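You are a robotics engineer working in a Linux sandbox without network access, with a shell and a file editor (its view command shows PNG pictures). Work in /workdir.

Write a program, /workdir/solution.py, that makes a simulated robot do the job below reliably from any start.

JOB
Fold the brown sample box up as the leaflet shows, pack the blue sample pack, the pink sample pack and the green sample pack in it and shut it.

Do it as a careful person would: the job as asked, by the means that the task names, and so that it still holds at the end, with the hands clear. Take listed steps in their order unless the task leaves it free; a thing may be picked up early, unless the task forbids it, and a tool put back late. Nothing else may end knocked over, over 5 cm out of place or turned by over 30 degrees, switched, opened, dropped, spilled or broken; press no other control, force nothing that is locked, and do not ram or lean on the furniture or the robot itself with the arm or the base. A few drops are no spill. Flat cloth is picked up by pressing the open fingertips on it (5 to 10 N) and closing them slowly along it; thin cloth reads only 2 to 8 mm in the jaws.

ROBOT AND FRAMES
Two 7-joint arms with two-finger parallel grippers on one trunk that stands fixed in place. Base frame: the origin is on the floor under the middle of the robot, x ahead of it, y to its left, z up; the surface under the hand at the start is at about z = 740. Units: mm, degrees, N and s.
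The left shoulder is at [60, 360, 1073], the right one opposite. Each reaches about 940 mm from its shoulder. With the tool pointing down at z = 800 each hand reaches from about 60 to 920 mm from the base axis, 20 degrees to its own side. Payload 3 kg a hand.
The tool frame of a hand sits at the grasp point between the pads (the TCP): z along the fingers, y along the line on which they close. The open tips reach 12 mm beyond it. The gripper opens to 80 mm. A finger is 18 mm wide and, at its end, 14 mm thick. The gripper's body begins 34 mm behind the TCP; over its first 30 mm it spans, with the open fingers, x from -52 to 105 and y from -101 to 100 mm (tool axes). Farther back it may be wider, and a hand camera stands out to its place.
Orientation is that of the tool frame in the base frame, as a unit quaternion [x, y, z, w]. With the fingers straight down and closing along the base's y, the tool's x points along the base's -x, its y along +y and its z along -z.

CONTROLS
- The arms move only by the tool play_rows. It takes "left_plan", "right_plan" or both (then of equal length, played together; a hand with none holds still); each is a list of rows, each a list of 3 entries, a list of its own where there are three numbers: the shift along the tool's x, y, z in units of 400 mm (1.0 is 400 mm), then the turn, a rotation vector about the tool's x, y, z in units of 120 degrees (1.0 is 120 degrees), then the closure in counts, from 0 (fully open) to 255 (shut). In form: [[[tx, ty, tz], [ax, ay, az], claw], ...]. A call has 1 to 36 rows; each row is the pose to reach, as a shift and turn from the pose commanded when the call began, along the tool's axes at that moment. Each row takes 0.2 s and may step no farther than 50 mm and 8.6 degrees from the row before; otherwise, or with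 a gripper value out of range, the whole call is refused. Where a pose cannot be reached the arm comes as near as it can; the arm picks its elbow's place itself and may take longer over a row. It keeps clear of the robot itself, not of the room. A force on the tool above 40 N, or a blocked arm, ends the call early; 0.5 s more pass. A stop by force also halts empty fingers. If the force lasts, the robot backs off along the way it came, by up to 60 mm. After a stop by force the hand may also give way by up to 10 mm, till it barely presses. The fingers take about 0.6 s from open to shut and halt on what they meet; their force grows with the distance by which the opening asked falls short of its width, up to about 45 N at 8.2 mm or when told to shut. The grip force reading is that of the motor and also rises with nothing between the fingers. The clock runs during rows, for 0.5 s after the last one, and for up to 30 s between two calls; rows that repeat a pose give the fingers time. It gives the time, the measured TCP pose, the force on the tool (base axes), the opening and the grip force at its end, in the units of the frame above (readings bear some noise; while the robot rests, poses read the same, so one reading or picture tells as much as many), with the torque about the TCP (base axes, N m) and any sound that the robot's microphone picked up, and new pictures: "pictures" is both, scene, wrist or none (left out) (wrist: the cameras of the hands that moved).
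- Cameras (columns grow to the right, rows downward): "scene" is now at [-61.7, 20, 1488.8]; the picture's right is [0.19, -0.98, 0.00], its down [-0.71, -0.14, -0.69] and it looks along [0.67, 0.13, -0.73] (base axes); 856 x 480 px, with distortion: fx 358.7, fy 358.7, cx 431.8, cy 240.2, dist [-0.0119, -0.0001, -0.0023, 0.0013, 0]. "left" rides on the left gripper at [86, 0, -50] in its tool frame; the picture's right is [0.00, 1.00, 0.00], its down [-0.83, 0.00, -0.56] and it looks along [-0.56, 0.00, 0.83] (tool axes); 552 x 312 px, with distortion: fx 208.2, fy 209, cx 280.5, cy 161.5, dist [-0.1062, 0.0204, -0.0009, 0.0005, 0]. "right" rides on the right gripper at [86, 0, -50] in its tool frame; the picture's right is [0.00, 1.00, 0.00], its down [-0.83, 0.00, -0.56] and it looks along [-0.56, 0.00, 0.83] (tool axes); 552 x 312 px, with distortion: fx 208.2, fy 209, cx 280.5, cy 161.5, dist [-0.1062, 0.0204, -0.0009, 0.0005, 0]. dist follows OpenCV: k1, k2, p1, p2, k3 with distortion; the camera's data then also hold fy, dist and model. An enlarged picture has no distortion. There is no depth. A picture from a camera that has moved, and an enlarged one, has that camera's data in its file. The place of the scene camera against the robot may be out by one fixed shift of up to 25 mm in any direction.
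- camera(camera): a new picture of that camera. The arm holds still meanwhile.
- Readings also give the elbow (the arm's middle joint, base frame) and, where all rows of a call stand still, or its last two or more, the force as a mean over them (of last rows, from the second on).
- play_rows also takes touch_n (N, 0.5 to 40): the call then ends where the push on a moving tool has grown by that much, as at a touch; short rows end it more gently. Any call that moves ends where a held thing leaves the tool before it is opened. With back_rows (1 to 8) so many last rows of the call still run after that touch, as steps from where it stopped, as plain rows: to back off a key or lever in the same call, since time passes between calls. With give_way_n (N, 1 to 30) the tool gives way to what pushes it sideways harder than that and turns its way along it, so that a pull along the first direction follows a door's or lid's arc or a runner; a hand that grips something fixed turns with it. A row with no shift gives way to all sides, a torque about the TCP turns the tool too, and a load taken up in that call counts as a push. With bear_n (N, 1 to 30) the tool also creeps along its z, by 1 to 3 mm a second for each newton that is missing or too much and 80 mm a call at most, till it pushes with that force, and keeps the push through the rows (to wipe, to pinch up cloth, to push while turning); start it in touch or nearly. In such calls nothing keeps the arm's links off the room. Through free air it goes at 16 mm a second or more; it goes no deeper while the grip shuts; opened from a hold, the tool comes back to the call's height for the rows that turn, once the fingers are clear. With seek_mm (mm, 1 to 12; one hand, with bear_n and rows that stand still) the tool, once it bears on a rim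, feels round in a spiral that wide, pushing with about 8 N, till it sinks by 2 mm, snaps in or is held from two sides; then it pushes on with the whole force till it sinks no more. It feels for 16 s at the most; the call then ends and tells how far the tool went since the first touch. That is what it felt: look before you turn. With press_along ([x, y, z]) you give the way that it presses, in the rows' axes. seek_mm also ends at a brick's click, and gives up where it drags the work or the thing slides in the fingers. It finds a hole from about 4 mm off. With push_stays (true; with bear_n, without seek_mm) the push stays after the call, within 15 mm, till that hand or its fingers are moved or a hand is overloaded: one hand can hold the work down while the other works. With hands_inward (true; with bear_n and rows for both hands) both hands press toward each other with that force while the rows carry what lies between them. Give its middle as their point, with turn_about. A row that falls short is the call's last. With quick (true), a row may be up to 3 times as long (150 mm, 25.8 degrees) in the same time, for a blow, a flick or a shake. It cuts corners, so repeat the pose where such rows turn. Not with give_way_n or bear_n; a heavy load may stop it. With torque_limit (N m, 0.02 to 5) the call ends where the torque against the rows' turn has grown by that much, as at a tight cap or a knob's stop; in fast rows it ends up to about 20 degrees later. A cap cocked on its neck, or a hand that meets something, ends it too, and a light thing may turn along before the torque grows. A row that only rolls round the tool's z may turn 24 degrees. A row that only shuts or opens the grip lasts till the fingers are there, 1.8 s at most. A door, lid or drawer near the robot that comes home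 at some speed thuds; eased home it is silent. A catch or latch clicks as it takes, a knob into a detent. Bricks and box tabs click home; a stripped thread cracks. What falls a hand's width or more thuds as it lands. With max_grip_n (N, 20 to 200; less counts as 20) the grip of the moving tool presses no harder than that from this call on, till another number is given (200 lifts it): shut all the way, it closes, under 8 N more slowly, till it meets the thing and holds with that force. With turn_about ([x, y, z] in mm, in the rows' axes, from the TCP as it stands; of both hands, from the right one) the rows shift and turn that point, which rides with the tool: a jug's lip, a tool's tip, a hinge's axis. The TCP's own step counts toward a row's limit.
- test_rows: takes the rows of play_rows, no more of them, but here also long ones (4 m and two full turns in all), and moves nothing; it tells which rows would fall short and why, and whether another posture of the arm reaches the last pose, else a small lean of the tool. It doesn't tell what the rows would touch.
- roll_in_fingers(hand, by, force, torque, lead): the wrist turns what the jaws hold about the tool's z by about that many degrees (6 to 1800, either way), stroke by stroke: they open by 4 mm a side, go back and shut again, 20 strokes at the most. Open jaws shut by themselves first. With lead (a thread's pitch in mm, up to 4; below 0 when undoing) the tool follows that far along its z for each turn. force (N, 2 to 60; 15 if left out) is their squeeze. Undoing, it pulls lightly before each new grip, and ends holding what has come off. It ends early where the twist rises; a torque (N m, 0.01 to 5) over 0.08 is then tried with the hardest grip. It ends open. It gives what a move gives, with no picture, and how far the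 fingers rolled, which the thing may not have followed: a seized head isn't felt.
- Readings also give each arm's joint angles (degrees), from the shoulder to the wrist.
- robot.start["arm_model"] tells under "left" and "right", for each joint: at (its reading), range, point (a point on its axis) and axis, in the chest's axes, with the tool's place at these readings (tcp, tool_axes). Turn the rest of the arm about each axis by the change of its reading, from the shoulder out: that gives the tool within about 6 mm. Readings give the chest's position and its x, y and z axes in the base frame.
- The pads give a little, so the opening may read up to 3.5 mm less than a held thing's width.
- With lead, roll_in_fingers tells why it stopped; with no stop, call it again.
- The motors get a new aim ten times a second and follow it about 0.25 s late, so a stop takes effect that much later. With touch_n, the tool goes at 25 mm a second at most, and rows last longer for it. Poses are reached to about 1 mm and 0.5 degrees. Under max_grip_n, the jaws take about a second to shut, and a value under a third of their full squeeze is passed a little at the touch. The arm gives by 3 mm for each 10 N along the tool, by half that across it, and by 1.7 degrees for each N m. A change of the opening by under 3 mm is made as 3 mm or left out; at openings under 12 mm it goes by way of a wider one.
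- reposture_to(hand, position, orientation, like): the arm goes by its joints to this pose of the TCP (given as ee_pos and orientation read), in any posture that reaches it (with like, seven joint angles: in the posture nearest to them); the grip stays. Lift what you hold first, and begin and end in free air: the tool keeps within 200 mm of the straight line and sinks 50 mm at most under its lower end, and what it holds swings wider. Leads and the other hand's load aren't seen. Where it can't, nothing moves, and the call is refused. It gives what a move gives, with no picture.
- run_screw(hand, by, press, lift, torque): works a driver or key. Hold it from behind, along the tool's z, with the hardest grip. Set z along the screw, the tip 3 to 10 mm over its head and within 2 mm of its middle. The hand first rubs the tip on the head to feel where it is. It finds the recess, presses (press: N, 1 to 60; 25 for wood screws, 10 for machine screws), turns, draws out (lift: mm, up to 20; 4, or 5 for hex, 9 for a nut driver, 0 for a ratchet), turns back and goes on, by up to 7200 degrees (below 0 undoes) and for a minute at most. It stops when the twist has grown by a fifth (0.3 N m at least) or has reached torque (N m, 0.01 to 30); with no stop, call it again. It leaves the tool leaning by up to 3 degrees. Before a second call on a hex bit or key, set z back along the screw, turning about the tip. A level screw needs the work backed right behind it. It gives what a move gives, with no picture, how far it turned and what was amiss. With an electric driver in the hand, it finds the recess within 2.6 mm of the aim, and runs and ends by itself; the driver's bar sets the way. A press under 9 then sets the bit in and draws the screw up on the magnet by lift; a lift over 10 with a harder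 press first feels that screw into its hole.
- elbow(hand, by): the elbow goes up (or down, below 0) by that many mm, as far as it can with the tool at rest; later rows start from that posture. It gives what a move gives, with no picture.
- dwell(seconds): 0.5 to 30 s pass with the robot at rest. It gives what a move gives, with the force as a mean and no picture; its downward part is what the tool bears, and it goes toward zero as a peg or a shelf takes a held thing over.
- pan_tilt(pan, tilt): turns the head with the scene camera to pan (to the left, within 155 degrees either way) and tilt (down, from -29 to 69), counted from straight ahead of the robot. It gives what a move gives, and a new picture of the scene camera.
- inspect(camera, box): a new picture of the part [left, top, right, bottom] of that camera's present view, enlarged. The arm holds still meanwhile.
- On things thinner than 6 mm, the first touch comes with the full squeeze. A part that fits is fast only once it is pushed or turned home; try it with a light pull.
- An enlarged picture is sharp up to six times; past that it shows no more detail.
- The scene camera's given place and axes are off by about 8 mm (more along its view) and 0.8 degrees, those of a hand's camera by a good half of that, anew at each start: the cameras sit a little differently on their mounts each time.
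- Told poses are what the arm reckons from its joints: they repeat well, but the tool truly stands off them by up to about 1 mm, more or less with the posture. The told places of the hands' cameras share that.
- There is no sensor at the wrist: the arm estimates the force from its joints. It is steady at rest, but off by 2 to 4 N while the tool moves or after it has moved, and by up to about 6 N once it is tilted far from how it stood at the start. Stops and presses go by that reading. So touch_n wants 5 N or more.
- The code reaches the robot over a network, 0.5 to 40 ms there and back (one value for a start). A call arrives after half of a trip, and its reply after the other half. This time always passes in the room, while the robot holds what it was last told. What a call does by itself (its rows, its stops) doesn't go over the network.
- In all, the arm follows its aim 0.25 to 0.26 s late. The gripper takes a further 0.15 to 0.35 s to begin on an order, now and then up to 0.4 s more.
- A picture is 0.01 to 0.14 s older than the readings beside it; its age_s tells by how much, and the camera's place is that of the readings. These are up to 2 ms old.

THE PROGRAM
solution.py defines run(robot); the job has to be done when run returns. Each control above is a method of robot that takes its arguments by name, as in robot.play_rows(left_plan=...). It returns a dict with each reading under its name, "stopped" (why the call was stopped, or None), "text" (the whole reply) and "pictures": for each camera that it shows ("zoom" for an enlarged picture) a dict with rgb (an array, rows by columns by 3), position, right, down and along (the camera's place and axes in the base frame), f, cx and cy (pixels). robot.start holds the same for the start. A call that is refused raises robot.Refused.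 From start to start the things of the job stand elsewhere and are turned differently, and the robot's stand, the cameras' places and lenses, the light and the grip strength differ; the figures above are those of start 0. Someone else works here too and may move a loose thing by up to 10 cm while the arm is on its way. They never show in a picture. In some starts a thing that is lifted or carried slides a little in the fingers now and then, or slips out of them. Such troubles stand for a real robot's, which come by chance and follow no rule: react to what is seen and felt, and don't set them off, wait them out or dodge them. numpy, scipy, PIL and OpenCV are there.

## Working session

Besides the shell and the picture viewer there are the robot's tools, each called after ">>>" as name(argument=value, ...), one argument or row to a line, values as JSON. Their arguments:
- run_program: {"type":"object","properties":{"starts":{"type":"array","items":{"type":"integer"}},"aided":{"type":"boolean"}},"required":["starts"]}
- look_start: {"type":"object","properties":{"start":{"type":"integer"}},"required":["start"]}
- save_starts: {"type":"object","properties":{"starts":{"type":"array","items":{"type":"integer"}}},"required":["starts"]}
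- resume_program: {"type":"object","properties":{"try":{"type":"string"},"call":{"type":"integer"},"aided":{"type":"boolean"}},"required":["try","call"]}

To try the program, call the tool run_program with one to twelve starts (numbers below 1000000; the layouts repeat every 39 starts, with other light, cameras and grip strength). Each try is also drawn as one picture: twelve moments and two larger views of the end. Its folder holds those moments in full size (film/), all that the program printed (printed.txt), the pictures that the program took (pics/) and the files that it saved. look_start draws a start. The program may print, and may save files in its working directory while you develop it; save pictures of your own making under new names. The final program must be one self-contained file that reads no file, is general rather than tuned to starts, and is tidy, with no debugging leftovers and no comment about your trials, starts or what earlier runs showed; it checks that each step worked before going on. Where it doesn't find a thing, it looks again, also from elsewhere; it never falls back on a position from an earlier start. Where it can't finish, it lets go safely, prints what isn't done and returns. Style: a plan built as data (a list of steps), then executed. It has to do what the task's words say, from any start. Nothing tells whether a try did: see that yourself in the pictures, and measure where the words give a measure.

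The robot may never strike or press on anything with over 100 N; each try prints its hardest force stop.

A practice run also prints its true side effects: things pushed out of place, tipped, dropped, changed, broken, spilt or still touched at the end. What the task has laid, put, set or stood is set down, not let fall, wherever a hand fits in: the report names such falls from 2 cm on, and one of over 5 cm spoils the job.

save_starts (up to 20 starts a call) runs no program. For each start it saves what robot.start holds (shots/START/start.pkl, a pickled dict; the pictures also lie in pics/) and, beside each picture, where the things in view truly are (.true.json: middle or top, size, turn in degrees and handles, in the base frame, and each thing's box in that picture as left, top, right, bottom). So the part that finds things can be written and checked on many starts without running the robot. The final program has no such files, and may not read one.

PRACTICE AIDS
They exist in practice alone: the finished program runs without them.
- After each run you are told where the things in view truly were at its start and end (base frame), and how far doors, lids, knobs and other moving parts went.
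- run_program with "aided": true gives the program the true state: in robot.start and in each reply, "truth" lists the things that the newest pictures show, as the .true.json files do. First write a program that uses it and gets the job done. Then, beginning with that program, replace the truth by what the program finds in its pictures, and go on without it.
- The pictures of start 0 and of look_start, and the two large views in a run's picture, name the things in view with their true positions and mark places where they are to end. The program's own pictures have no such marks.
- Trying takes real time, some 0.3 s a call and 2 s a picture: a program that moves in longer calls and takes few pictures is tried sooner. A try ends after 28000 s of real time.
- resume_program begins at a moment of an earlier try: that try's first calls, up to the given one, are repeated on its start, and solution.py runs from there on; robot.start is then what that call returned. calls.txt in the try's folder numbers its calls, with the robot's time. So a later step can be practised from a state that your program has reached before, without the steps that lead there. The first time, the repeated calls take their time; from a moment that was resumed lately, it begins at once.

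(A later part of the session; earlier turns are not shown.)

```bash
cd /workdir && cat src/z_debug.py && cat mk mr S L && ls runs | tail -30
```

```text
# ======== debug overlay
import pickle as _pk, os as _os, traceback as _tb
np.set_printoptions(precision=1,suppress=True,linewidth=200)
TRUTH={}; _LOG=open('log.txt','w'); _PICS=[]; _J=[None]
def log(*a): print(*a,file=_LOG,flush=True)
_NAMES={'right side':'near side','left side':'far side','right front ear':'near front ear','left front ear':'far front ear','right back ear':'near back ear','left back ear':'far back ear',
 'right lid wing':'near wing','left lid wing':'far wing','lid flap':'flap'}
_ORD=['near side','far side','near front ear','far front ear','near back ear','far back ear','front wall','wall top','inner wall','near wing','far wing','flap','back wall','lid']
_ab=lambda n:''.join(w[0] for w in n.split()).upper()
def _tang():
    o={}
    for n,t in TRUTH.items():
        if 'now' in t: n=n.replace('brown sample box ',''); o[_NAMES.get(n,n)]=t['now']
    return o
def _state():
    b=TRUTH.get('brown sample box'); a=_tang()
    if not b: return ''
    return f"box({b['centre'][0]:.0f},{b['centre'][1]:.0f},{b['yaw']%360:.0f}"+(f",t{b['tilt']}" if b.get('tilt') else '')+") "+' '.join(f"{_ab(n)}{a[n]:.0f}" for n in _ORD if abs(a.get(n,0))>2)
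def _packs():
    b=TRUTH.get('brown sample box'); o=''
    if not b: return ''
    B=Frame(*b['centre'][:2],b['yaw'])
    for c in COLOURS:
        t=TRUTH.get(c+' sample pack')
        if t: p=B.to_local(t['centre']); o+=f" {c[0]}({p[0]:.0f},{p[1]:.0f},{p[2]:.0f},{wrap(t['yaw']-B.yaw,180):.0f}"+(f",t{t['tilt']}" if t.get('tilt') else '')+")"
    return o
_call=Arms.call; _N=[0]
def _dcall(s,control,**kw):
    _N[0]+=1
    if not TRUTH:
        for t in s.robot.start.get('truth') or []: TRUTH[t['name']]=t
    r=_call(s,control,**kw)
    for t in r.get('truth') or []: TRUTH[t['name']]=dict(t,n=_N[0])
    if r.get('pictures') and SAVE:
        _pk.dump(dict(control=control,kw={k:v for k,v in kw.items() if 'plan' not in k},pictures={k:{a:(cv2.imencode('.png',b)[1] if a=='rgb' else b) for a,b in c.items()} for k,c in r['pictures'].items()},truth=dict(TRUTH),n=_N[0],step=_STEP[0],aim={h:tuple(s.aim[h]) for h in HANDS},read={k:v for k,v in s.readings.items() if k.startswith(('left_','right_'))}),open(f'p{_N[0]:04d}.pkl','wb'))
    ex=[l[:200] for l in r['text'].split('\n') if any(w in l for w in('heard','leant','out of reach'))]
    if r['stopped'] and 'as much as' not in r['stopped']: ex.append(r['stopped'][:120])
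    if ex: log('   !',_N[0],*ex)
    if VERBOSE and any(v in _STEP[0] for v in VERBOSE) and control=='play_rows':
        B=_J[0].eyes.box if _J[0] else Frame(0,0,0); f=lambda v:'['+' '.join(f'{x:.1f}' for x in v)+']'
        log('     ',_N[0],*[f"{h[0].upper()}{f(B.to_local(s.measured(h).p))} f{f(B.R.T@s.force(h))} w{s.width(h):.1f} g{s.readings[h+'_gripper_force']:.0f}" for h in HANDS if h+'_plan' in kw],_state() if r.get('truth') else '')
    return r
Arms.call=_dcall; _STEP=['start']
_carry=carry_out
_DEPTH=[0]
def carry_out(job,step):
    _J[0]=job; top=not _DEPTH[0]
    if top:
        if FROM[0] and FROM[0] not in step.what: return True
        FROM[0]=None
        if UNTIL and UNTIL in step.what: return False
    act=step.act; acted=[]
    def a(k):
        acted.append(k); _STEP[0]=step.what
        log(f"{_N[0]} t{job.arms.readings['clock']:.0f} {'' if top else 'NEED# '}{step.what}"+(f' #{k+1}' if k else ''),('<- '+_state()+' '+_cmp(job)+(_packs() if 'pack' in step.what else '')) if k or not top else '')
        try: act(k)
        except Trouble as e: log('   TROUBLE',str(e)[:200]); raise
    _DEPTH[0]+=1
    try: ok=_carry(job,step._replace(act=a))
    except Trouble as e: log('   FAILED with',e); raise
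    finally: _DEPTH[0]-=1
    if acted: log('   ','ok' if ok else 'FAILED',_state(),_packs() if any(w in step.what for w in('pack','lid')) else '',_cmp(job))
    return ok
def _cmp(job):
    E=job.eyes; b=TRUTH.get('brown sample box'); T=_tang()
    if not b: return f"seen({E.box.x:.0f},{E.box.y:.0f},{E.box.yaw%360:.0f}) "+' '.join(f"{_ab(n)}{E.angles[n]:.0f}" for n in _ORD if E.angles[n]>2)+''.join(f" {c[0]}({E.box.to_local(p.origin)[0]:.0f},{E.box.to_local(p.origin)[1]:.0f},{wrap(p.yaw-E.box.yaw,180):.0f})" for c,p in E.packs.items() if any(w in _STEP[0] for w in('pack','room')))
    return f"err({E.box.x-b['centre'][0]:.1f},{E.box.y-b['centre'][1]:.1f},{wrap(E.box.yaw-b['yaw']):.1f}) "+' '.join(f"{_ab(n)}{E.angles[n]-T.get(n,0):+.0f}" for n in _ORD if abs(E.angles[n]-T.get(n,0))>4 and n not in('wall top','inner wall'))
_cs=Job.choose_station
def _dcs(s):
    _cs(s)
    if RESUME: s.station=Frame(*RESUME['station'],180); s.berth=Frame(max(s.station.x,s.eyes.edge+115),s.station.y,180)
    log(f'edge {s.eyes.edge:.0f} left {s.eyes.left:.0f} station {s.station.x:.0f} {s.station.y:.0f}',_state(),_packs(),_cmp(s))
Job.choose_station=_dcs
_sv=Eyes.survey
def _dsv(s):
    if not RESUME: return _sv(s)
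    for k,(e,t) in RESUME['cams'].items():
        if k!='zoom': s.cameras[k].error,s.cameras[k].tint=vec(*e),vec(*t)
    s.edge,s.left,s.box,s.obstacles=RESUME['edge'],RESUME['left'],Frame(*RESUME['box']),np.zeros((0,2)); s.angles.update(RESUME['angles']); s.arms.clicks=2*(s.angles['front wall']>80)
    s.packs={c:Pack(*p) for c,p in RESUME['packs'].items()}
    s.look()
Eyes.survey=_dsv
_run=run
def run(robot):
    try: _run(robot)
    except Exception: log(_tb.format_exc()); raise
    log('end',_N[0])
#!/bin/bash
# usage: ./mk eyesfile 'python settings'
cd /workdir; cat src/a_base.py src/$1.py src/c_job.py src/z_debug.py > solution.py
echo "SAVE=True; VERBOSE=(); FROM=[None]; UNTIL=None; SEED={}; RESUME=None" >> solution.py; echo "$2" >> solution.py; python3 -m py_compile solution.py
#!/usr/bin/env python3
# ./mr 070_start57 386 'shut the lid' [settings] : builds solution.py for a resume at that call (real vision)
import sys,subprocess
exec(open('/workdir/dev/off.py').read())
run,n,step=sys.argv[1],int(sys.argv[2]),sys.argv[3]
R=load(run); cams,b,_=calib(R); d=[d for d in R if d['n']<=n][-1]; h=[l for l in open(f'runs/{run}/log.txt') if l.startswith('edge')][0].split(); b=tbox(d)
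S=dict(cams={k:(c.error.round(3).tolist(),c.tint.round(4).tolist()) for k,c in cams.items()},edge=float(h[1]),left=float(h[3]),station=(float(h[5]),float(h[6])),box=(b.x,b.y,b.yaw),angles=tang(d),packs={c:(tpack(d,c).x,tpack(d,c).y,tpack(d,c).yaw) for c in COLOURS})
subprocess.run(['./mk','b_eyes',f"VERBOSE=('',); RESUME={S!r}; FROM=[{step!r}]\n"+(sys.argv[4] if len(sys.argv)>4 else '')]); print('state of call',d['n'])
#!/usr/bin/env python3
# brief summary of runs: ./S 070
import sys,glob,re
for d in sorted(glob.glob(f'/workdir/runs/{sys.argv[1]}*')):
    L=[l.rstrip() for l in open(d+'/log.txt') if not l.startswith('      ')]
    print('==',d.split('/')[-1],L[0][:150] if L else '')
    step=''
    for i,l in enumerate(L[1:]):
        if re.match(r'\d+ t\d+',l):
            step=l
            if '#' in l: print('  ',re.sub(r' (NS|FS|NFE|FFE)(89|90)','',l)[:190])
        elif 'TROUBLE' in l: print('  ',step[:45],l.strip()[:110])
        elif 'FAILED' in l or 'Error' in l: print('  ',step[:45],l.strip()[:190])
    ok=[l for l in L if l.startswith('    ok')]
    print('   last:',step[:40],re.sub(r' (NS|FS|NFE|FFE|NBE|FBE)(88|89|90)','',ok[-1])[6:200] if ok else '',L[-1][:100] if L else '')
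#!/bin/bash
for d in $(ls -d /workdir/runs/* | tail -${1:-1}); do echo "== $d"; cut -c1-${2:-220} $d/log.txt; done
067_start30
068_start30
069_start0
069_start20
069_start24
069_start8
070_start40
070_start41
070_start45
070_start46
070_start49
070_start54
070_start57
070_start59
070_start60
070_start64
070_start67
070_start71
071_start40
071_start42
071_start43
071_start44
071_start45
071_start47
071_start51
071_start54
071_start62
071_start64
071_start66
071_start69
```

```bash
cd /workdir && cat src/b_eyes.py
```

```text
# ------------------------------------------------------------------------- model of the box

def mirrored(outline):
    return [(-x, y) for x, y in outline]


def symmetric(half):
    return half + mirrored(half[::-1])


def both_sides(name, parent, outline):
    """A pair of panels; {} in the parent's name stands for the side."""
    return {f'{side} {name}': (parent.format(side), points)
            for side, points in (('near', outline), ('far', mirrored(outline)))}


# Each panel's parent and its outline on the flat blank, from one end of its crease to the other.
OUTLINES = {
    'floor': (None, symmetric([(91.5, -81.6), (91.5, 81.6)])),
    **both_sides('side', 'floor', [(91.5, -78.2), (139.6, -78.2), (139.6, 78.2), (91.5, 78.2)]),
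    **both_sides('front ear', '{} side', [(95, -78.2), (95, -139), (127.7, -139), (137.7, -119), (137.7, -78.2)]),
    **both_sides('back ear', '{} side', [(95, 78.2), (95, 134), (127.7, 134), (137.7, 114), (137.7, 78.2)]),
    'front wall': ('floor', symmetric([(93, -81.6), (93, -129.7)])),
    'wall top': ('front wall', symmetric([(88.5, -129.7), (88.5, -136.5)])),
    'inner wall': ('wall top', symmetric([(88.5, -136.5), (86, -184.5)])),
    'back wall': ('floor', symmetric([(91.5, 81.6), (91.5, 129.7)])),
    'lid': ('back wall', symmetric([(87, 129.7), (87, 282.7)])),
    **both_sides('wing', 'lid', [(87, 133.5), (101, 141), (116, 158), (127, 180), (127, 262), (87, 276)]),
    'flap': ('lid', symmetric([(83, 282.7), (70.5, 322)])),
}


class Panel:
    """A convex piece of the blank, in the box frame as it lies flat."""

    def __init__(self, parent, outline):
        points = np.array([(x, y, CARD / 2) for x, y in outline])
        edges = np.roll(points, -1, axis=0) - points
        normals = np.cross(edges, UP) / np.linalg.norm(edges, axis=1, keepdims=True)
        self.normals = normals * np.sign(normals[0] @ (points[0] - points.mean(0)))
        self.limits = (self.normals * points).sum(1)
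        self.parent, self.hinge = parent, points[0]
        self.axis = np.cross(UP, self.normals[-1])
        self.corners = np.concatenate([points - UP * CARD / 2, points + UP * CARD / 2])
        samples = [(start + unit(edge) * way, normal) for start, edge, normal in zip(points, edges, self.normals)
                   for way in np.arange(RIM_STEP / 2, np.linalg.norm(edge), RIM_STEP)]
        self.rim, self.outward = map(np.array, zip(*samples))

    def contains(self, points):
        return (points @ self.normals.T < self.limits).all(1)

    def rim_clear_of(self, panels, distance):
        """The points of the rim, and their normals, that have none of these panels so far beyond them."""
        free = ~np.any([panel.contains(self.rim + self.outward * distance) for panel in panels], axis=0)
        return self.rim[free], self.outward[free]


RIM_STEP = 2.5
PANELS = {name: Panel(*entry) for name, entry in OUTLINES.items()}
HINGES = list(PANELS)[1:]
CUT_EDGES = {name: panel.rim_clear_of([p for n, p in PANELS.items() if n == panel.parent or p.parent == name], 0.3)
             for name, panel in PANELS.items()}
BLANK_OUTLINE = [np.concatenate(part) for part in zip(*(p.rim_clear_of(PANELS.values(), 9) for p in PANELS.values()))]


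def placed_panels(box, angles):
    """Turn and shift that take each panel from the flat blank to the base frame."""
    places = {'floor': (box.R, box.origin)}
    for name in HINGES:
        panel = PANELS[name]
        (R, shift), fold = places[panel.parent], turn(panel.axis, angles[name])
        places[name] = R @ fold, shift + R @ (panel.hinge - fold @ panel.hinge)
    return places


def solids(places):
    return [PANELS[name].corners @ R.T + shift for name, (R, shift) in places.items()]


def visible_cut_edges(places, eye):
    """Points on the cut edges that can be seen from eye, and how squarely each one is seen."""
    points = np.concatenate([CUT_EDGES[name][0] @ R.T + shift for name, (R, shift) in places.items()])
    normals = np.concatenate([CUT_EDGES[name][1] @ R.T for name, (R, _) in places.items()])
    rays = (eye - points) / np.linalg.norm(eye - points, axis=1, keepdims=True)
    facing = (rays * normals).sum(1)
    points, rays, facing = points[facing > 0], rays[facing > 0], facing[facing > 0]
    for name, (R, shift) in places.items():
        start, way = (points - shift) @ R, rays @ R
        length = (CARD / 2 - start[:, 2]) / (way[:, 2] + 1e-9)
        facing[(length > 0.5) & PANELS[name].contains(start + way * length[:, None])] = 0
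    return points, facing


class Pack(Frame):
    """A pack whose middle lies z over the table; it may rest on a narrow face."""

    def __init__(self, x, y, yaw, z=PACK[2] / 2, on_edge=False):
        super().__init__(x, y, yaw)
        self.z, self.on_edge = z, on_edge
        self.width, self.height = PACK[:0:-1] if on_edge else PACK[1:]

    def corners(self):
        signs = [(a, b, c) for a in (-1, 1) for b in (-1, 1) for c in (-1, 1)]
        return self.to_base(signs * (vec(PACK[0], self.width, self.height) / 2 - 0.7) + UP * self.z)


# ---------------------------------------------------------------------------------- pictures

# A tint is a pair of log colour ratios, which shade and exposure leave alone; these count from the table's.
TINT_AXES = np.array([(0.75, 1), (-1, 0), (0.25, -1)], np.float32)
TABLE_TINT = (-0.06, 0.02)
TINTS = {'table': (0, 0), 'card': (0.12, 0.5), 'blue': (-0.11, -0.52), 'pink': (0.32, 0.22), 'green': (-0.24, -0.09)}

GRID = 4.0       # mm per cell in a map of the table
MAP_X, MAP_Y = np.meshgrid(np.arange(150, 1100, GRID), np.arange(-900, 750, GRID), indexing='ij')


def sample(image, pixels, outside=0.0):
    pixels = np.asarray(pixels, np.float32)
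    grid = pixels if pixels.ndim == 3 else pixels[None]
    return cv2.remap(image, grid, None, cv2.INTER_LINEAR, borderValue=outside).reshape(pixels.shape[:-1] + image.shape[2:])


def filled(shape, outlines):
    """A mask of the convex hulls of these sets of pixels."""
    mask = np.zeros(shape, np.uint8)
    for pixels in outlines:
        cv2.fillConvexPoly(mask, cv2.convexHull((np.clip(pixels, -4000, 4000) * 16).astype(np.int32)), 1, shift=4)
    return mask


def disc(radius):
    return cv2.getStructuringElement(cv2.MORPH_ELLIPSE, (2 * radius + 1,) * 2)


def climb(score, start, steps, halvings=3):
    """Searches along one value after the other, in ever smaller steps; gives the best values and their score."""
    values, best = np.array(start, float), score(start)
    for level in range(halvings + 1):
        for _ in range(6):
            before = best
            for step in np.diag(steps)[np.flatnonzero(steps)] / 2 ** level:
                for sign in (1, -1):
                    while (trial := score(values + sign * step)) > best:
                        values, best = values + sign * step, trial
            if best == before:
                break
    return values, best


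class Camera:
    """What is learnt about a camera: how it sits on its mount (shift, then turn) and the tint it gives the table."""

    def __init__(self, spread):
        self.spread, self.error, self.tint = np.repeat(spread, 3), np.zeros(6), vec(*TABLE_TINT)


class View:
    """A picture without distortion, and the camera that took it."""

    def __init__(self, picture, camera):
        self.camera, rgb = camera, picture['rgb']
        self.K = np.array([(picture['f'], 0, picture['cx']), (0, picture.get('fy', picture['f']), picture['cy']), (0, 0, 1)])
        if 'dist' in picture:
            rgb = cv2.undistort(rgb, self.K, vec(*picture['dist']))
        self.told_place = vec(*picture['position'])
        self.told_axes = np.column_stack([picture[axis] for axis in ('right', 'down', 'along')])
        levels = np.log(cv2.GaussianBlur(rgb.astype(np.float32), (0, 0), 0.8) + 4)
        self.shape, self.light, self.tint = rgb.shape[:2], levels.mean(2), levels @ TINT_AXES
        self.correct(camera.error)

    def correct(self, error):
        self.eye = self.told_place + self.told_axes @ error[:3]
        self.axes = self.told_axes @ Rotation.from_rotvec(np.radians(error[3:])).as_matrix()

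    def project(self, points):
        rays = (points - self.eye) @ self.axes @ self.K.T
        return rays[..., :2] / np.maximum(rays[..., 2:], 1)

    def on_level(self, rays, height):
        return self.eye + rays * (TABLE + height - self.eye[2]) / np.minimum(rays[..., 2:], -1e-3)

    def points_at(self, pixels, height):
        return self.on_level(np.insert(pixels, 2, 1, axis=-1) @ np.linalg.inv(self.K).T @ self.axes.T, height)

    def from_above(self, image, height=0):
        return sample(image, self.project(np.dstack([MAP_X, MAP_Y, np.full_like(MAP_X, TABLE + height)])))

    def likeness(self, name):
        """From 1 for pixels of this tint to -1 for those of another one."""
        tint = self.tint - self.camera.tint.astype(np.float32)
        off = {n: np.hypot(tint[..., 0] - a, tint[..., 1] - b) for n, (a, b) in TINTS.items()}
        own, size = off.pop(name), np.hypot(*TINTS[name])
        rival = np.minimum(np.min(list(off.values()), axis=0), size)
        return np.clip((rival - own) / size * 1.6, -1, 1).astype(np.float32)

    def covered(self, bodies):
        return filled(self.shape, [self.project(corners) for corners in bodies])


# ---------------------------------------------------------------------------- finding the box

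def search_table(view, angles, near, yaws):
    """Where on the table a box of this shape covers most card, to a few mm and degrees, and what share."""
    half = int(360 / GRID)
    card = np.pad(view.from_above(view.likeness('card')), half)
    found = []
    for yaw in yaws:
        shadows = [view.on_level(corners - view.eye, 0) - near.origin
                   for corners in solids(placed_panels(Frame(near.x, near.y, yaw), angles))]
        stencil = filled((2 * half + 1,) * 2, [points[:, 1::-1] / GRID + half for points in shadows])
        _, score, _, (column, line) = cv2.minMaxLoc(cv2.matchTemplate(card, stencil.astype(np.float32), cv2.TM_CCORR))
        found.append((score - abs(wrap(yaw - near.yaw)), Frame(MAP_X[line, column], MAP_Y[line, column], yaw),
                      score / stencil.sum()))
    return max(found, key=lambda entry: entry[0])[1:]


Fit = namedtuple('Fit', 'score box angles')


class BoxMatcher:
    """Scores a box against an enlarged picture: card within its outline, dotted flutes along its cut edges."""

    def __init__(self, view):
        self.view, self.card = view, view.likeness('card')
        xx, yy, xy = (cv2.Sobel(view.light, cv2.CV_32F, *order) for order in ((2, 0), (0, 2), (1, 1)))
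        dots = cv2.GaussianBlur(np.sqrt(np.abs(xx * yy - xy * xy)), (0, 0), 1.3)
        self.flutes = np.minimum(dots, 0.4) * cv2.dilate((self.card > 0).astype(np.uint8), disc(3)) - 0.08

    def score(self, box, angles):
        places = placed_panels(box, angles)
        mask = self.view.covered(solids(places))
        points, facing = visible_cut_edges(places, self.view.eye)
        edges = sample(self.flutes, self.view.project(points)) @ np.minimum(2 * facing, 1)
        return cv2.mean(self.card, mask)[0] * cv2.countNonZero(mask) + 80 * edges

    def refine(self, box, angles, names, step):
        def unpack(values):
            return Frame(*values[:3]), {**angles, **dict(zip(names, values[3:]))}

        values, score = climb(lambda v: self.score(*unpack(v)), [box.x, box.y, box.yaw] + [angles[n] for n in names],
                              step * vec(1, 1, 0.5, *[1.5] * len(names)), 2)
        return Fit(score, *unpack(values))

    def fit(self, box, angles, loose):
        """Each loose panel is tried at all angles, and taken to be at another one only for a clear gain."""
        score, box, angles = self.refine(box, angles, [], 3)
        for name in loose:
            trials = [{**angles, name: angle} for angle in np.arange(0, 112, 2.5)]
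            gains = [self.score(box, trial) - 4 * min(abs(trial[name] - angles[name]), 20) for trial in trials]
            if max(gains) > score:
                angles = trials[np.argmax(gains)]
                score = self.score(box, angles)
        return self.refine(box, angles, loose, 1.5)


def outline_in(view, blank, reach_px):
    """Points of the flat blank's outline, with the place and the normal of the edge that the view shows for each."""
    points, outward = BLANK_OUTLINE
    hidden_face = ((view.eye - blank.to_base(points)) * (outward @ blank.R.T)).sum(1) < 0
    points = points + UP * CARD / 2 * hidden_face[:, None]
    pixels = view.project(blank.to_base(points))
    along = view.project(blank.to_base(points + np.cross(UP, outward))) - pixels
    normals = along[:, ::-1] * (1, -1) / np.linalg.norm(along, axis=1, keepdims=True)
    normals *= np.sign(((view.project(blank.to_base(points + outward)) - pixels) * normals).sum(1, keepdims=True))
    ways = np.linspace(-reach_px, reach_px, 41)
    profiles = sample(view.likeness('card'), pixels[:, None] + ways[:, None] * normals[:, None], np.nan)
    clean = (profiles[:, :5].mean(1) > 0.4) & (profiles[:, -5:].mean(1) < -0.4) & np.isfinite(profiles).all(1)
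    edge = pixels + normals * reach_px * profiles.mean(1, keepdims=True)
    return points[clean], edge[clean], normals[clean]


def calibrate(views, blanks):
    """Finds the blank's place and each camera's error together, from the outline in all the views."""
    cameras = list(dict.fromkeys(view.camera for view in views))
    spread = np.concatenate([camera.spread for camera in cameras])

    def misses(values):
        blank, errors = Frame(*values[:3]), dict(zip(cameras, values[3:].reshape(-1, 6)))
        found = [values[3:] / spread]
        for view, (points, edge, normals) in zip(views, outlines):
            view.correct(errors[view.camera])
            off = ((view.project(blank.to_base(points)) - edge) * normals).sum(1)
            found.append(0.5 * off / (1 + off ** 2) ** 0.25)
        return np.concatenate(found)

    values = np.concatenate([(blanks[-1].x, blanks[-1].y, blanks[-1].yaw)] + [camera.error for camera in cameras])
    for reach_px in (9, 5, 4):
        outlines = [outline_in(view, blank, reach_px) for view, blank in zip(views, blanks)]
        values = least_squares(misses, values).x
        miss = np.sqrt(np.mean(misses(values) ** 2))
        blanks = [Frame(*values[:3])] * len(views)
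    for camera, error in zip(cameras, values[3:].reshape(-1, 6)):
        camera.error = error
    return blanks[0] if miss < 0.4 and min(len(points) for points, _, _ in outlines) > 100 else None


def bare_table(view):
    """The cells of the map that show the table, which is greener than what is round it."""
    redness = view.from_above(view.tint[..., 0] - np.float32(view.camera.tint[0]) - 0.03)
    return cv2.GaussianBlur(redness, (0, 0), 1.0) < -0.002


def table_edges(table):
    """x of the table's front edge and y of its left one."""
    xs, ys = MAP_X[:, 0], MAP_Y[0]
    share = table[:, (ys > -600) & (ys < 280)].mean(1)
    steps = (share[6:] - share[:-6])[xs[3:-3] < 650]
    front = xs[3 + np.argmax(np.convolve(steps, np.ones(5), 'same'))] + 12     # its front face is in view too
    share = table[(xs > front + 10) & (xs < front + 300)].mean(0)
    steps = (share[:-6] - share[6:]) * (ys[3:-3] > 150)
    return front, ys[3 + np.argmax(np.convolve(steps, np.ones(5), 'same'))]


# -------------------------------------------------------------------------- finding the packs

def pack_patches(view, allowed, height=PACK[2]):
    """For each colour, the hull of the patch at an allowed place that has the most of it."""
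    patches, taken = {}, np.zeros(view.shape, np.uint8)
    for colour in ('pink', 'green', 'blue'):       # blue comes last: all labels have a blue band
        likeness = view.likeness(colour)
        pixels = cv2.medianBlur(((likeness > 0) & (taken == 0)).astype(np.uint8), 3)
        _, labels, stats, _ = cv2.connectedComponentsWithStats(cv2.dilate(pixels, disc(6)))
        most = 450       # mm2
        for label in np.flatnonzero(stats[1:, cv2.CC_STAT_AREA] > 250) + 1:
            patch = (labels == label) & (pixels > 0)
            hull = cv2.convexHull(np.argwhere(patch)[:, ::-1].astype(np.float32))[:, 0]
            points, fill = view.points_at(hull, height), likeness[patch].sum() / max(cv2.contourArea(hull), 1)
            area = cv2.contourArea(points[:, :2].astype(np.float32))
            if fill > 0.15 and most < area * fill and area < 15000 and allowed(points.mean(0)):
                most, patches[colour] = area * fill, hull
        if colour in patches:
            taken |= cv2.dilate(filled(view.shape, [patches[colour]]), disc(1))
    return patches


def rough_pack(view, patch):
    (x, y), (a, b), angle = cv2.minAreaRect(view.points_at(patch, PACK[2] * 0.7)[:, :2].astype(np.float32))
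    return Pack(x, y, angle if a > b else angle + 90)


def fit_pack(view, patch, guess, steps, hidden=0):
    """Lays the pack's outline on the patch; steps are along it, across it, in yaw and in height."""
    def unpack(values):
        return Pack(*guess.to_base((*values[:2], 0))[:2], guess.yaw + values[2], guess.z + values[3], guess.on_edge)

    def score(values):
        mask = view.covered([unpack(values).corners()])
        return cv2.mean(worth, mask)[0] * cv2.countNonZero(mask)

    inside = filled(view.shape, [patch])
    worth = cv2.GaussianBlur(np.where(inside, 1, hidden - 1.0).astype(np.float32), (0, 0), 1.0)
    values, best = climb(score, np.zeros(4), steps)
    return unpack(values), best / inside.sum()


# -------------------------------------------------------------------------------------- eyes

class Eyes:
    """Keeps track of the table, the box and the packs."""

    def __init__(self, arms):
        self.arms = arms
        self.cameras = {'scene': Camera((15, 0.8)), 'left': Camera((4, 0.45)), 'right': Camera((4, 0.45))}
        self.edge = self.left = self.box = None     # the table's front edge and left edge, the box frame
        self.obstacles = None                       # points taken up by the leaflet, or beyond the table
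        self.angles, self.packs = dict.fromkeys(HINGES, 0.0), {}
        self.window = self.card_seen = None         # the last close look at the box

    def view(self, camera):
        return View(self.arms.call('camera', camera=camera)['pictures'][camera], self.cameras[camera])

    def enlarged(self):
        return View(self.arms.call('inspect', camera='scene', box=self.window)['pictures']['zoom'], self.cameras['scene'])

    def close_look(self, wide, bodies):
        pixels = wide.project(np.concatenate(bodies))
        size = np.array([250, 140])
        corner = np.clip((pixels.min(0) + pixels.max(0) - size) / 2, 0, wide.shape[::-1] - size).astype(int)
        self.window = [*corner.tolist(), *(corner + size).tolist()]
        view = self.enlarged()
        self.card_seen = cv2.dilate((view.likeness('card') > -0.3).astype(np.uint8), disc(2))
        return view

    def box_in_place(self):
        """A box that has been moved shows card where there was none."""
        fresh = ((self.enlarged().likeness('card') > 0.4) & (self.card_seen == 0)).astype(np.uint8)
        return cv2.morphologyEx(fresh, cv2.MORPH_OPEN, disc(1)).sum() < 200

    def view_from_above(self, hand, target, bearing):
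        """The hand's camera looks at target from this bearing, as far as the arm reaches."""
        way = target[:2] + 110 * heading(bearing) - SHOULDER[hand]
        place = SHOULDER[hand] + unit(way) * min(np.linalg.norm(way), 740)
        self.arms.travel({hand: Pose(vec(*place, TABLE + 240), axes(-UP, vec(*(place - target[:2]), 0)), 80)}, 240)
        self.arms.wait(0.5)
        return self.view(hand)

    def find_blank(self):
        for pan in (-4, -4, -35, 25):
            wide = View(self.arms.call('pan_tilt', pan=pan, tilt=48)['pictures']['scene'], self.cameras['scene'])
            blank, share = search_table(wide, self.angles, Frame(600, -100, 180), range(0, 360, 3))
            if share > 0.5:
                return wide, blank
        raise Trouble('the flat box is nowhere to be seen')

    def survey(self):
        """Finds the flat blank, and learns the cameras' errors by looking at it from several sides."""
        for _ in range(3):
            wide, rough = self.find_blank()
            views = [self.close_look(wide, solids(placed_panels(rough, self.angles)))]
            for hand, bearings in (('right', (290, 225, 160)), ('left', (110, 190))):
                views += [self.view_from_above(hand, rough.to_base((0, 70, 0)), bearing) for bearing in bearings]
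                self.arms.park(hand)
            if self.box_in_place():
                blanks = [search_table(view, self.angles, rough, rough.yaw + np.arange(-4, 5))[0] for view in views]
                for view, blank in zip(views, blanks):
                    card = view.covered(solids(placed_panels(blank, self.angles))) > 0
                    view.camera.tint = np.median(view.tint[card], axis=0) - TINTS['card']
                self.box = calibrate(views, blanks)
                if self.box:
                    return self.map_table()
        raise Trouble('the views of the flat box do not agree')

    def map_table(self):
        view = self.view('scene')
        table = bare_table(view)
        self.edge, self.left = table_edges(table)
        self.look()
        bodies = solids(placed_panels(self.box, self.angles)) + [pack.corners() for pack in self.packs.values()]
        known = view.from_above(cv2.dilate(view.covered(bodies), disc(2))) > 0
        unknown = (~table & ~known & (MAP_X > self.edge + 100)).astype(np.uint8)
        large = cv2.morphologyEx(unknown, cv2.MORPH_OPEN, disc(10)) > 0
        self.obstacles = np.column_stack([MAP_X[large], MAP_Y[large]])

    def look(self, shapes=()):
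        """Measures the box and the packs anew; shapes are the angles that some panels may have got to."""
        wide = self.view('scene')
        loose = [name for name in HINGES if shapes and all(name in shape for shape in shapes)]
        guesses = [{**self.angles, **shape} for shape in ({}, *shapes)]
        found = [search_table(wide, angles, self.box, self.box.yaw + np.arange(-180, 180, 4)) for angles in guesses]
        (box, share), angles = max(zip(found, guesses), key=lambda entry: entry[0][1])
        if share < 0.3:
            raise Trouble('the box is nowhere to be seen')
        close = self.close_look(wide, solids(placed_panels(box, angles)))
        matcher = BoxMatcher(close)
        _, self.box, self.angles = max((matcher.fit(box, angles, loose) for (box, _), angles in zip(found, guesses)),
                                       key=lambda fit: fit.score)
        if self.angles['back wall'] < 70:
            self.find_packs(wide, close)

    def on_table(self, point):
        return self.edge - 30 < point[0] < self.edge + 560 and -800 < point[1] < self.left + 40

    def in_tray(self, point):
        x, y, _ = self.box.to_local(point)
        return abs(x) < SIDE_X and abs(y) < END_Y

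    def packs_in(self, view):
        """The packs that lie wholly within the view; whatever stands nearer may hide a part of one."""
        def distance(points):
            return np.linalg.norm((points.mean(0) - view.eye)[:2])

        patches, packs = pack_patches(view, self.on_table), {}
        walls = [body for body in solids(placed_panels(self.box, self.angles)) if body[:, 2].max() > TABLE + 15]
        rough = {colour: rough_pack(view, patch) for colour, patch in patches.items()}
        for colour, patch in patches.items():
            if patch.min() > 3 and (patch.max(0) < np.subtract(view.shape[::-1], 4)).all():
                guess = rough[colour]
                guess.z += CARD * self.in_tray(guess.origin)
                nearer = [body for body in walls + [pack.corners() for pack in rough.values()]
                          if distance(body) < distance(guess.corners()) - 10]
                packs[colour] = fit_pack(view, patch, guess, (4, 4, 4, 0), view.covered(nearer))[0]
        return packs

    def find_packs(self, *views):
        """Later views count for more.  For a pack that none of them shows, the left hand looks round."""
        packs = {}
        for view in views or [self.view('scene')]:
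            packs.update(self.packs_in(view))
        for x, y, bearing in ((170, 300, 150), (170, 50, 150), (330, 100, 130), (170, -250, 120)):
            if len(packs) < len(COLOURS):
                packs = {**self.packs_in(self.view_from_above('left', vec(self.edge + x, y), bearing)), **packs}
        self.arms.park()
        if len(packs) < len(COLOURS):
            raise Trouble(' and '.join(f'the {c} pack' for c in COLOURS if c not in packs) + ' cannot be found')
        self.packs = packs

    def pack_below(self, hand, colour):
        """From close by, the pack's size also tells its height, and whether it rests on a narrow face."""
        view, last = self.view(hand), self.packs[colour]
        patch = pack_patches(view, lambda point: np.linalg.norm(point - last.origin) < 200).get(colour)
        if patch is None:
            raise Trouble(f'the {colour} pack is no longer there')
        rough = rough_pack(view, patch)
        fits = [fit_pack(view, patch, Pack(rough.x, rough.y, rough.yaw, z, on_edge), (4, 4, 4, 4))
                for z, on_edge in ((PACK[2] / 2, False), (PACK[2] * 1.5, False), (PACK[1] / 2, True))]
        pack = max(fits, key=lambda fit: fit[1])[0]
        resting = pack.height / 2 + CARD * self.in_tray(pack.origin)
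        if pack.z < resting + 12:
            pack.z = resting
            pack = fit_pack(view, patch, pack, (2, 2, 2, 0))[0]
        self.packs[colour] = pack
        return pack

    def pack_in_hand(self, hand, colour):
        """Where the held pack is; it may have slid along the pads."""
        view, pose = self.view(hand), self.arms.measured(hand)
        held = Pack(*pose.p[:2], np.degrees(np.arctan2(pose.R[1, 0], pose.R[0, 0])),
                    pose.p[2] - TABLE - TIP - GRIP_HEIGHT + PACK[2] / 2)
        patch = pack_patches(view, lambda point: True, held.z).get(colour)
        return held if patch is None else fit_pack(view, patch, held, (6, 0, 0, 0))[0]
```

```bash
cd /workdir && for s in 54 47 42; do echo == $s; awk '/roll the inner wall over/{f=1} /press the back ears in|fold the near wing/{if(f){exit}} f' runs/071_start$s/log.txt | cut -c1-230; done
```

```text
== 54
195 t341 roll the inner wall over 
      196 L[-44.3 -227.3 85.4] f[-1.3 -1.0 0.4] w43.4 g0 R[93.9 52.8 77.1] f[0.4 -0.2 -0.4] w30.1 g0 box(443,-42,178) NS78 FS78 NFE80 FFE80 NBE78 FBE79 FW20
      198 L[-45.3 -227.6 35.5] f[-0.6 -1.3 0.1] w43.4 g0 R[93.5 52.8 36.9] f[-1.9 -0.8 2.5] w30.1 g0 box(443,-42,178) NS78 FS78 NFE80 FFE80 NBE78 FBE79 FW20
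      199 R[93.4 52.8 36.9] f[1.0 1.3 0.6] w2.5 g45 box(446,-42,178) NS87 FS78 NFE79 FFE80 NBE78 FBE79 FW20
      200 R[93.6 52.8 36.8] f[0.4 2.0 10.1] w2.5 g44 box(446,-42,178) NS87 FS78 NFE79 FFE80 NBE78 FBE79 FW20
      201 L[-45.4 -64.7 55.9] f[0.1 -1.2 5.2] w43.7 g2 box(447,-45,176) NS87 FS87 NFE94 FFE100 NBE78 FBE79 FW90 WT74 IW19
      202 L[-43.8 -74.5 34.1] f[3.0 2.1 2.8] w14.3 g8 box(445,-42,178) NS88 FS88 NFE90 FFE90 NBE78 FBE79 FW89 WT75 IW95
      203 L[-44.0 -76.2 34.5] f[3.3 -0.3 4.7] w9.3 g20 box(445,-42,178) NS88 FS88 NFE90 FFE90 NBE78 FBE79 FW90 WT70 IW110
      204 L[-45.9 -75.9 24.7] f[0.7 1.1 14.9] w9.3 g20 box(444,-42,178) NS88 FS88 NFE90 FFE90 NBE78 FBE79 FW90 WT72 IW108
   ! 205 stopped in row 4 (left hand): the force on the tool passed its limit at 40 N (the readings are from after the stop); the
      205 L[-45.8 -75.4 18.6] f[1.0 -0.4 -1.2] w9.3 g20 box(443,-43,178) NS88 FS88 NFE90 FFE90 NBE78 FBE78 FW90 WT74 IW106
   TROUBLE stopped in row 4 (left hand): the force on the tool passed its limit at 40 N (the readings are from after the stop); the commanded pose is now the measured one
      206 L[-47.0 -75.6 18.6] f[-0.3 -1.0 -1.3] w39.1 g0 box(444,-43,178) NS88 FS88 NFE90 FFE90 NBE78 FBE78 FW90 WT73 IW106
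      207 L[-46.8 -76.3 77.8] f[-1.1 -0.5 -1.9] w39.1 g0 box(444,-43,178,t1) NS88 FS88 NFE90 FFE90 NBE78 FBE78 FW90 WT73 IW106
      208 R[93.4 53.4 36.7] f[-1.3 1.7 -0.1] w32.5 g0 box(444,-43,178) NS88 FS88 NFE90 FFE90 NBE78 FBE78 FW90 WT73 IW106
      209 R[96.0 69.8 94.5] f[1.0 0.9 -1.3] w32.5 g0 box(444,-43,178) NS88 FS88 NFE90 FFE90 NBE78 FBE78 FW90 WT73 IW106
      210 R[-42.4 459.0 191.3] f[-0.7 4.3 1.3] w32.5 g0 box(444,-43,178) NS88 FS88 NFE90 FFE90 NBE78 FBE78 FW90 WT73 IW106
      211 L[-4.4 -540.7 190.5] f[-0.3 0.1 0.5] w39.1 g0 box(444,-43,178) NS88 FS88 NFE90 FFE90 NBE78 FBE78 FW90 WT73 IW106
    ok box(444,-43,178) NS88 FS88 NFE90 FFE90 NBE78 FBE78 FW90 WT73 IW106  err(2.8,2.2,-0.6) 
215 t381 click the tabs in 
      216 L[-10.0 -77.5 72.4] f[-0.6 -1.0 -1.3] w0.0 g33 box(444,-43,178) NS88 FS88 NFE90 FFE90 NBE78 FBE78 FW90 WT73 IW106
   ! 218 heard: click, click
      218 L[-10.5 -77.0 63.4] f[5.9 -4.3 25.6] w0.0 g32 box(444,-43,178) NS89 FS89 NFE91 FFE90 NBE78 FBE78 FW91 WT80 IW99
      219 L[-10.3 -78.1 87.7] f[-0.6 -0.4 -1.7] w0.0 g33 box(444,-43,178) NS89 FS89 NFE90 FFE90 NBE78 FBE78 FW90 WT80 IW99
      220 L[1.2 -541.1 190.2] f[-0.7 -0.1 -0.9] w0.0 g32 box(444,-43,178) NS89 FS89 NFE90 FFE90 NBE78 FBE78 FW90 WT80 IW99
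    ok box(444,-43,178) NS89 FS89 NFE90 FFE90 NBE78 FBE78 FW90 WT80 IW99  err(2.8,2.2,-0.6) 
== 47
201 t359 roll the inner wall over 
      202 L[-44.7 -227.2 87.2] f[-1.1 -0.3 -0.1] w43.6 g0 R[93.1 52.6 77.0] f[0.4 -2.7 0.4] w29.9 g0 box(566,-43,178) NS78 FS79 NFE79 FFE80 NBE80 FBE79 FW22
      204 L[-44.9 -226.7 37.6] f[-0.3 0.6 0.5] w43.6 g0 R[93.4 53.5 36.2] f[1.0 -1.7 0.6] w29.9 g0 box(566,-43,178) NS78 FS79 NFE79 FFE80 NBE80 FBE79 FW22
      205 R[93.2 53.3 36.5] f[1.4 -1.9 1.2] w2.5 g33 box(565,-43,178) NS87 FS79 NFE79 FFE80 NBE80 FBE79 FW22
      206 R[93.2 53.3 36.4] f[2.1 -0.4 8.8] w2.5 g33 box(565,-43,178) NS87 FS79 NFE79 FFE80 NBE80 FBE79 FW22
      207 L[-45.6 -64.3 56.2] f[1.6 0.6 6.5] w43.9 g1 box(568,-47,176) NS87 FS87 NFE98 FFE101 NBE80 FBE79 FW91 WT77 IW14
      208 L[-45.1 -72.9 37.3] f[-0.6 4.7 7.6] w15.1 g8 box(567,-45,177) NS88 FS88 NFE90 FFE90 NBE80 FBE79 FW89 WT79 IW89
      209 L[-44.6 -73.8 37.1] f[2.0 5.0 9.8] w13.7 g18 box(567,-45,177) NS88 FS88 NFE90 FFE90 NBE80 FBE79 FW89 WT76 IW94
      210 L[-44.9 -75.6 37.0] f[2.1 2.5 8.8] w9.0 g33 box(567,-45,177) NS88 FS88 NFE90 FFE90 NBE80 FBE79 FW90 WT70 IW110
      211 L[-44.0 -74.5 38.1] f[0.9 2.3 2.0] w20.5 g1 box(566,-43,178) NS87 FS88 NFE89 FFE90 NBE80 FBE79 FW88 WT64 IW96
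      212 L[-45.2 -76.6 37.7] f[-2.1 -3.2 2.6] w9.4 g11 box(566,-44,178) NS88 FS88 NFE90 FFE90 NBE80 FBE79 FW90 WT67 IW112
      213 L[-46.3 -77.5 25.6] f[3.8 -3.5 19.9] w9.0 g22 box(565,-43,178) NS88 FS88 NFE90 FFE90 NBE80 FBE79 FW90 WT72 IW108
   ! 214 stopped in row 4 (left hand): the force on the tool passed its limit at 40 N (the readings are from after the stop); the
      214 L[-46.2 -77.6 18.6] f[-0.3 -1.0 1.3] w9.4 g3 box(565,-43,178) NS89 FS89 NFE90 FFE90 NBE80 FBE79 FW90 WT76 IW104
   TROUBLE stopped in row 4 (left hand): the force on the tool passed its limit at 40 N (the readings are from after the stop); the commanded pose is now the measured one
      215 L[-46.2 -77.5 18.6] f[0.3 -1.0 3.4] w39.2 g0 box(565,-43,178) NS89 FS89 NFE90 FFE90 NBE80 FBE79 FW90 WT75 IW104
      216 L[-46.1 -77.5 78.4] f[-0.8 0.3 -0.6] w39.2 g0 box(565,-43,178,t1) NS88 FS88 NFE90 FFE90 NBE80 FBE79 FW90 WT75 IW104
      217 R[92.8 53.1 36.4] f[1.1 -1.4 0.3] w32.8 g0 box(565,-43,178) NS88 FS88 NFE90 FFE90 NBE80 FBE79 FW90 WT75 IW104
      218 R[95.3 69.6 93.9] f[0.1 -0.8 -0.1] w32.8 g0 box(565,-43,178) NS88 FS88 NFE90 FFE90 NBE80 FBE79 FW90 WT75 IW104
      219 R[81.8 459.7 190.5] f[-0.6 -1.2 1.3] w32.8 g0 box(565,-43,178) NS88 FS88 NFE90 FFE90 NBE80 FBE79 FW90 WT75 IW104
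      220 L[110.8 -539.4 190.7] f[-0.5 -0.0 0.0] w39.2 g0 box(565,-43,178) NS88 FS88 NFE90 FFE90 NBE80 FBE79 FW90 WT75 IW104
    ok box(565,-43,178) NS88 FS88 NFE90 FFE90 NBE80 FBE79 FW90 WT75 IW104  err(-0.1,0.8,0.3) 
224 t403 click the tabs in 
      225 L[-10.4 -78.0 72.7] f[-0.4 0.2 0.4] w0.0 g23 box(565,-43,178) NS88 FS88 NFE90 FFE90 NBE80 FBE79 FW90 WT75 IW104
   ! 227 heard: click, click
      227 L[-10.4 -77.1 63.9] f[5.9 -3.7 24.1] w0.0 g23 box(565,-43,178) NS89 FS89 NFE91 FFE91 NBE80 FBE79 FW91 WT80 IW99
      228 L[-10.4 -77.0 63.6] f[6.8 -4.5 27.2] w0.0 g23 box(565,-43,178) NS89 FS89 NFE91 FFE91 NBE80 FBE79 FW91 WT82 IW97
      229 L[-10.1 -78.0 87.5] f[-0.2 0.3 0.4] w0.0 g23 box(565,-43,178) NS89 FS89 NFE90 FFE90 NBE80 FBE79 FW89 WT83 IW96
      230 L[110.5 -539.6 189.6] f[-0.0 0.6 -0.6] w0.0 g23 box(565,-43,178) NS89 FS89 NFE90 FFE90 NBE80 FBE79 FW89 WT83 IW96
    ok box(565,-43,178) NS89 FS89 NFE90 FFE90 NBE80 FBE79 FW89 WT83 IW96  err(-0.1,0.4,0.3) 
== 42
178 t318 roll the inner wall over 
      179 L[-44.8 -227.7 85.3] f[1.2 0.1 -1.6] w43.7 g0 R[93.5 53.0 76.7] f[-0.6 0.2 1.4] w30.0 g0 box(570,-40,179) NS78 FS78 NFE79 FFE79 NBE79 FBE80 FW21
      181 L[-44.7 -227.0 35.7] f[1.4 -0.8 -0.7] w43.7 g0 R[93.9 53.2 36.5] f[0.9 0.6 1.1] w30.0 g0 box(570,-40,179) NS78 FS78 NFE79 FFE79 NBE79 FBE80 FW21
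      182 R[93.7 53.2 36.6] f[0.9 0.7 2.0] w2.7 g34 box(570,-40,179) NS87 FS78 NFE79 FFE79 NBE79 FBE80 FW21
      183 R[93.8 53.2 36.6] f[2.1 1.9 9.2] w2.7 g34 box(570,-40,179) NS87 FS78 NFE79 FFE79 NBE79 FBE80 FW21
      184 L[-45.6 -65.1 56.6] f[-1.0 -0.8 4.3] w44.1 g0 box(572,-44,177) NS87 FS87 NFE100 FFE97 NBE79 FBE80 FW91 WT75 IW16
      185 L[-44.8 -73.5 36.9] f[1.7 2.9 7.4] w15.2 g8 box(572,-43,178) NS88 FS88 NFE90 FFE90 NBE79 FBE80 FW89 WT78 IW90
      186 L[-44.5 -74.2 36.7] f[3.6 2.3 8.6] w13.7 g18 box(572,-43,178) NS88 FS88 NFE90 FFE90 NBE79 FBE80 FW90 WT74 IW96
      187 L[-44.5 -74.7 36.8] f[3.7 0.7 8.9] w11.0 g34 box(572,-43,178) NS88 FS88 NFE91 FFE91 NBE79 FBE80 FW90 WT69 IW105
      188 L[-43.9 -74.0 38.8] f[1.5 1.6 2.0] w20.1 g1 box(571,-41,179) NS87 FS88 NFE89 FFE89 NBE79 FBE80 FW88 WT63 IW95
      189 L[-45.4 -75.8 38.5] f[0.6 -2.0 1.6] w9.9 g5 box(571,-42,178) NS88 FS88 NFE90 FFE90 NBE79 FBE80 FW90 WT64 IW113
      190 L[-45.5 -78.4 19.7] f[2.1 -1.6 9.7] w9.9 g4 box(570,-41,179) NS88 FS88 NFE90 FFE90 NBE79 FBE80 FW90 WT66 IW113
   ! 191 heard: click, click
      191 L[-45.7 -77.8 18.3] f[8.1 -5.8 30.3] w10.6 g7 box(570,-41,179) NS89 FS89 NFE90 FFE90 NBE79 FBE80 FW90 WT80 IW99
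      192 L[-46.2 -76.6 17.2] f[8.6 -4.6 29.8] w15.6 g0 box(570,-41,179) NS89 FS89 NFE90 FFE90 NBE79 FBE80 FW91 WT88 IW91
      193 L[-44.4 -77.9 20.0] f[0.7 -1.4 0.0] w15.6 g0 box(570,-40,179,t1) NS89 FS89 NFE90 FFE90 NBE79 FBE80 FW90 WT88 IW91
      194 L[-45.2 -78.1 20.4] f[-0.6 -1.0 0.2] w39.5 g0 box(570,-40,179,t1) NS89 FS89 NFE90 FFE90 NBE79 FBE80 FW89 WT88 IW91
      195 L[-45.1 -78.8 84.6] f[-0.6 0.1 -1.6] w39.5 g0 box(570,-40,179,t2) NS89 FS89 NFE90 FFE90 NBE79 FBE80 FW89 WT88 IW91
      196 R[93.5 53.2 36.5] f[1.0 0.2 1.6] w29.6 g0 box(569,-40,179) NS89 FS89 NFE90 FFE90 NBE79 FBE80 FW89 WT88 IW91
      197 R[92.9 93.0 103.6] f[0.6 -1.0 2.5] w29.6 g0 box(569,-40,179) NS89 FS89 NFE90 FFE90 NBE79 FBE80 FW89 WT88 IW91
      198 L[106.9 -539.3 177.3] f[-0.6 -0.0 0.0] w39.5 g0 R[93.2 460.7 189.6] f[0.6 -0.4 1.9] w29.6 g0 box(569,-40,179) NS89 FS89 NFE90 FFE90 NBE79 FBE80 FW89 WT88 IW91
    ok box(569,-40,179) NS89 FS89 NFE90 FFE90 NBE79 FBE80 FW89 WT88 IW91  err(0.6,-1.1,0.1) 
```

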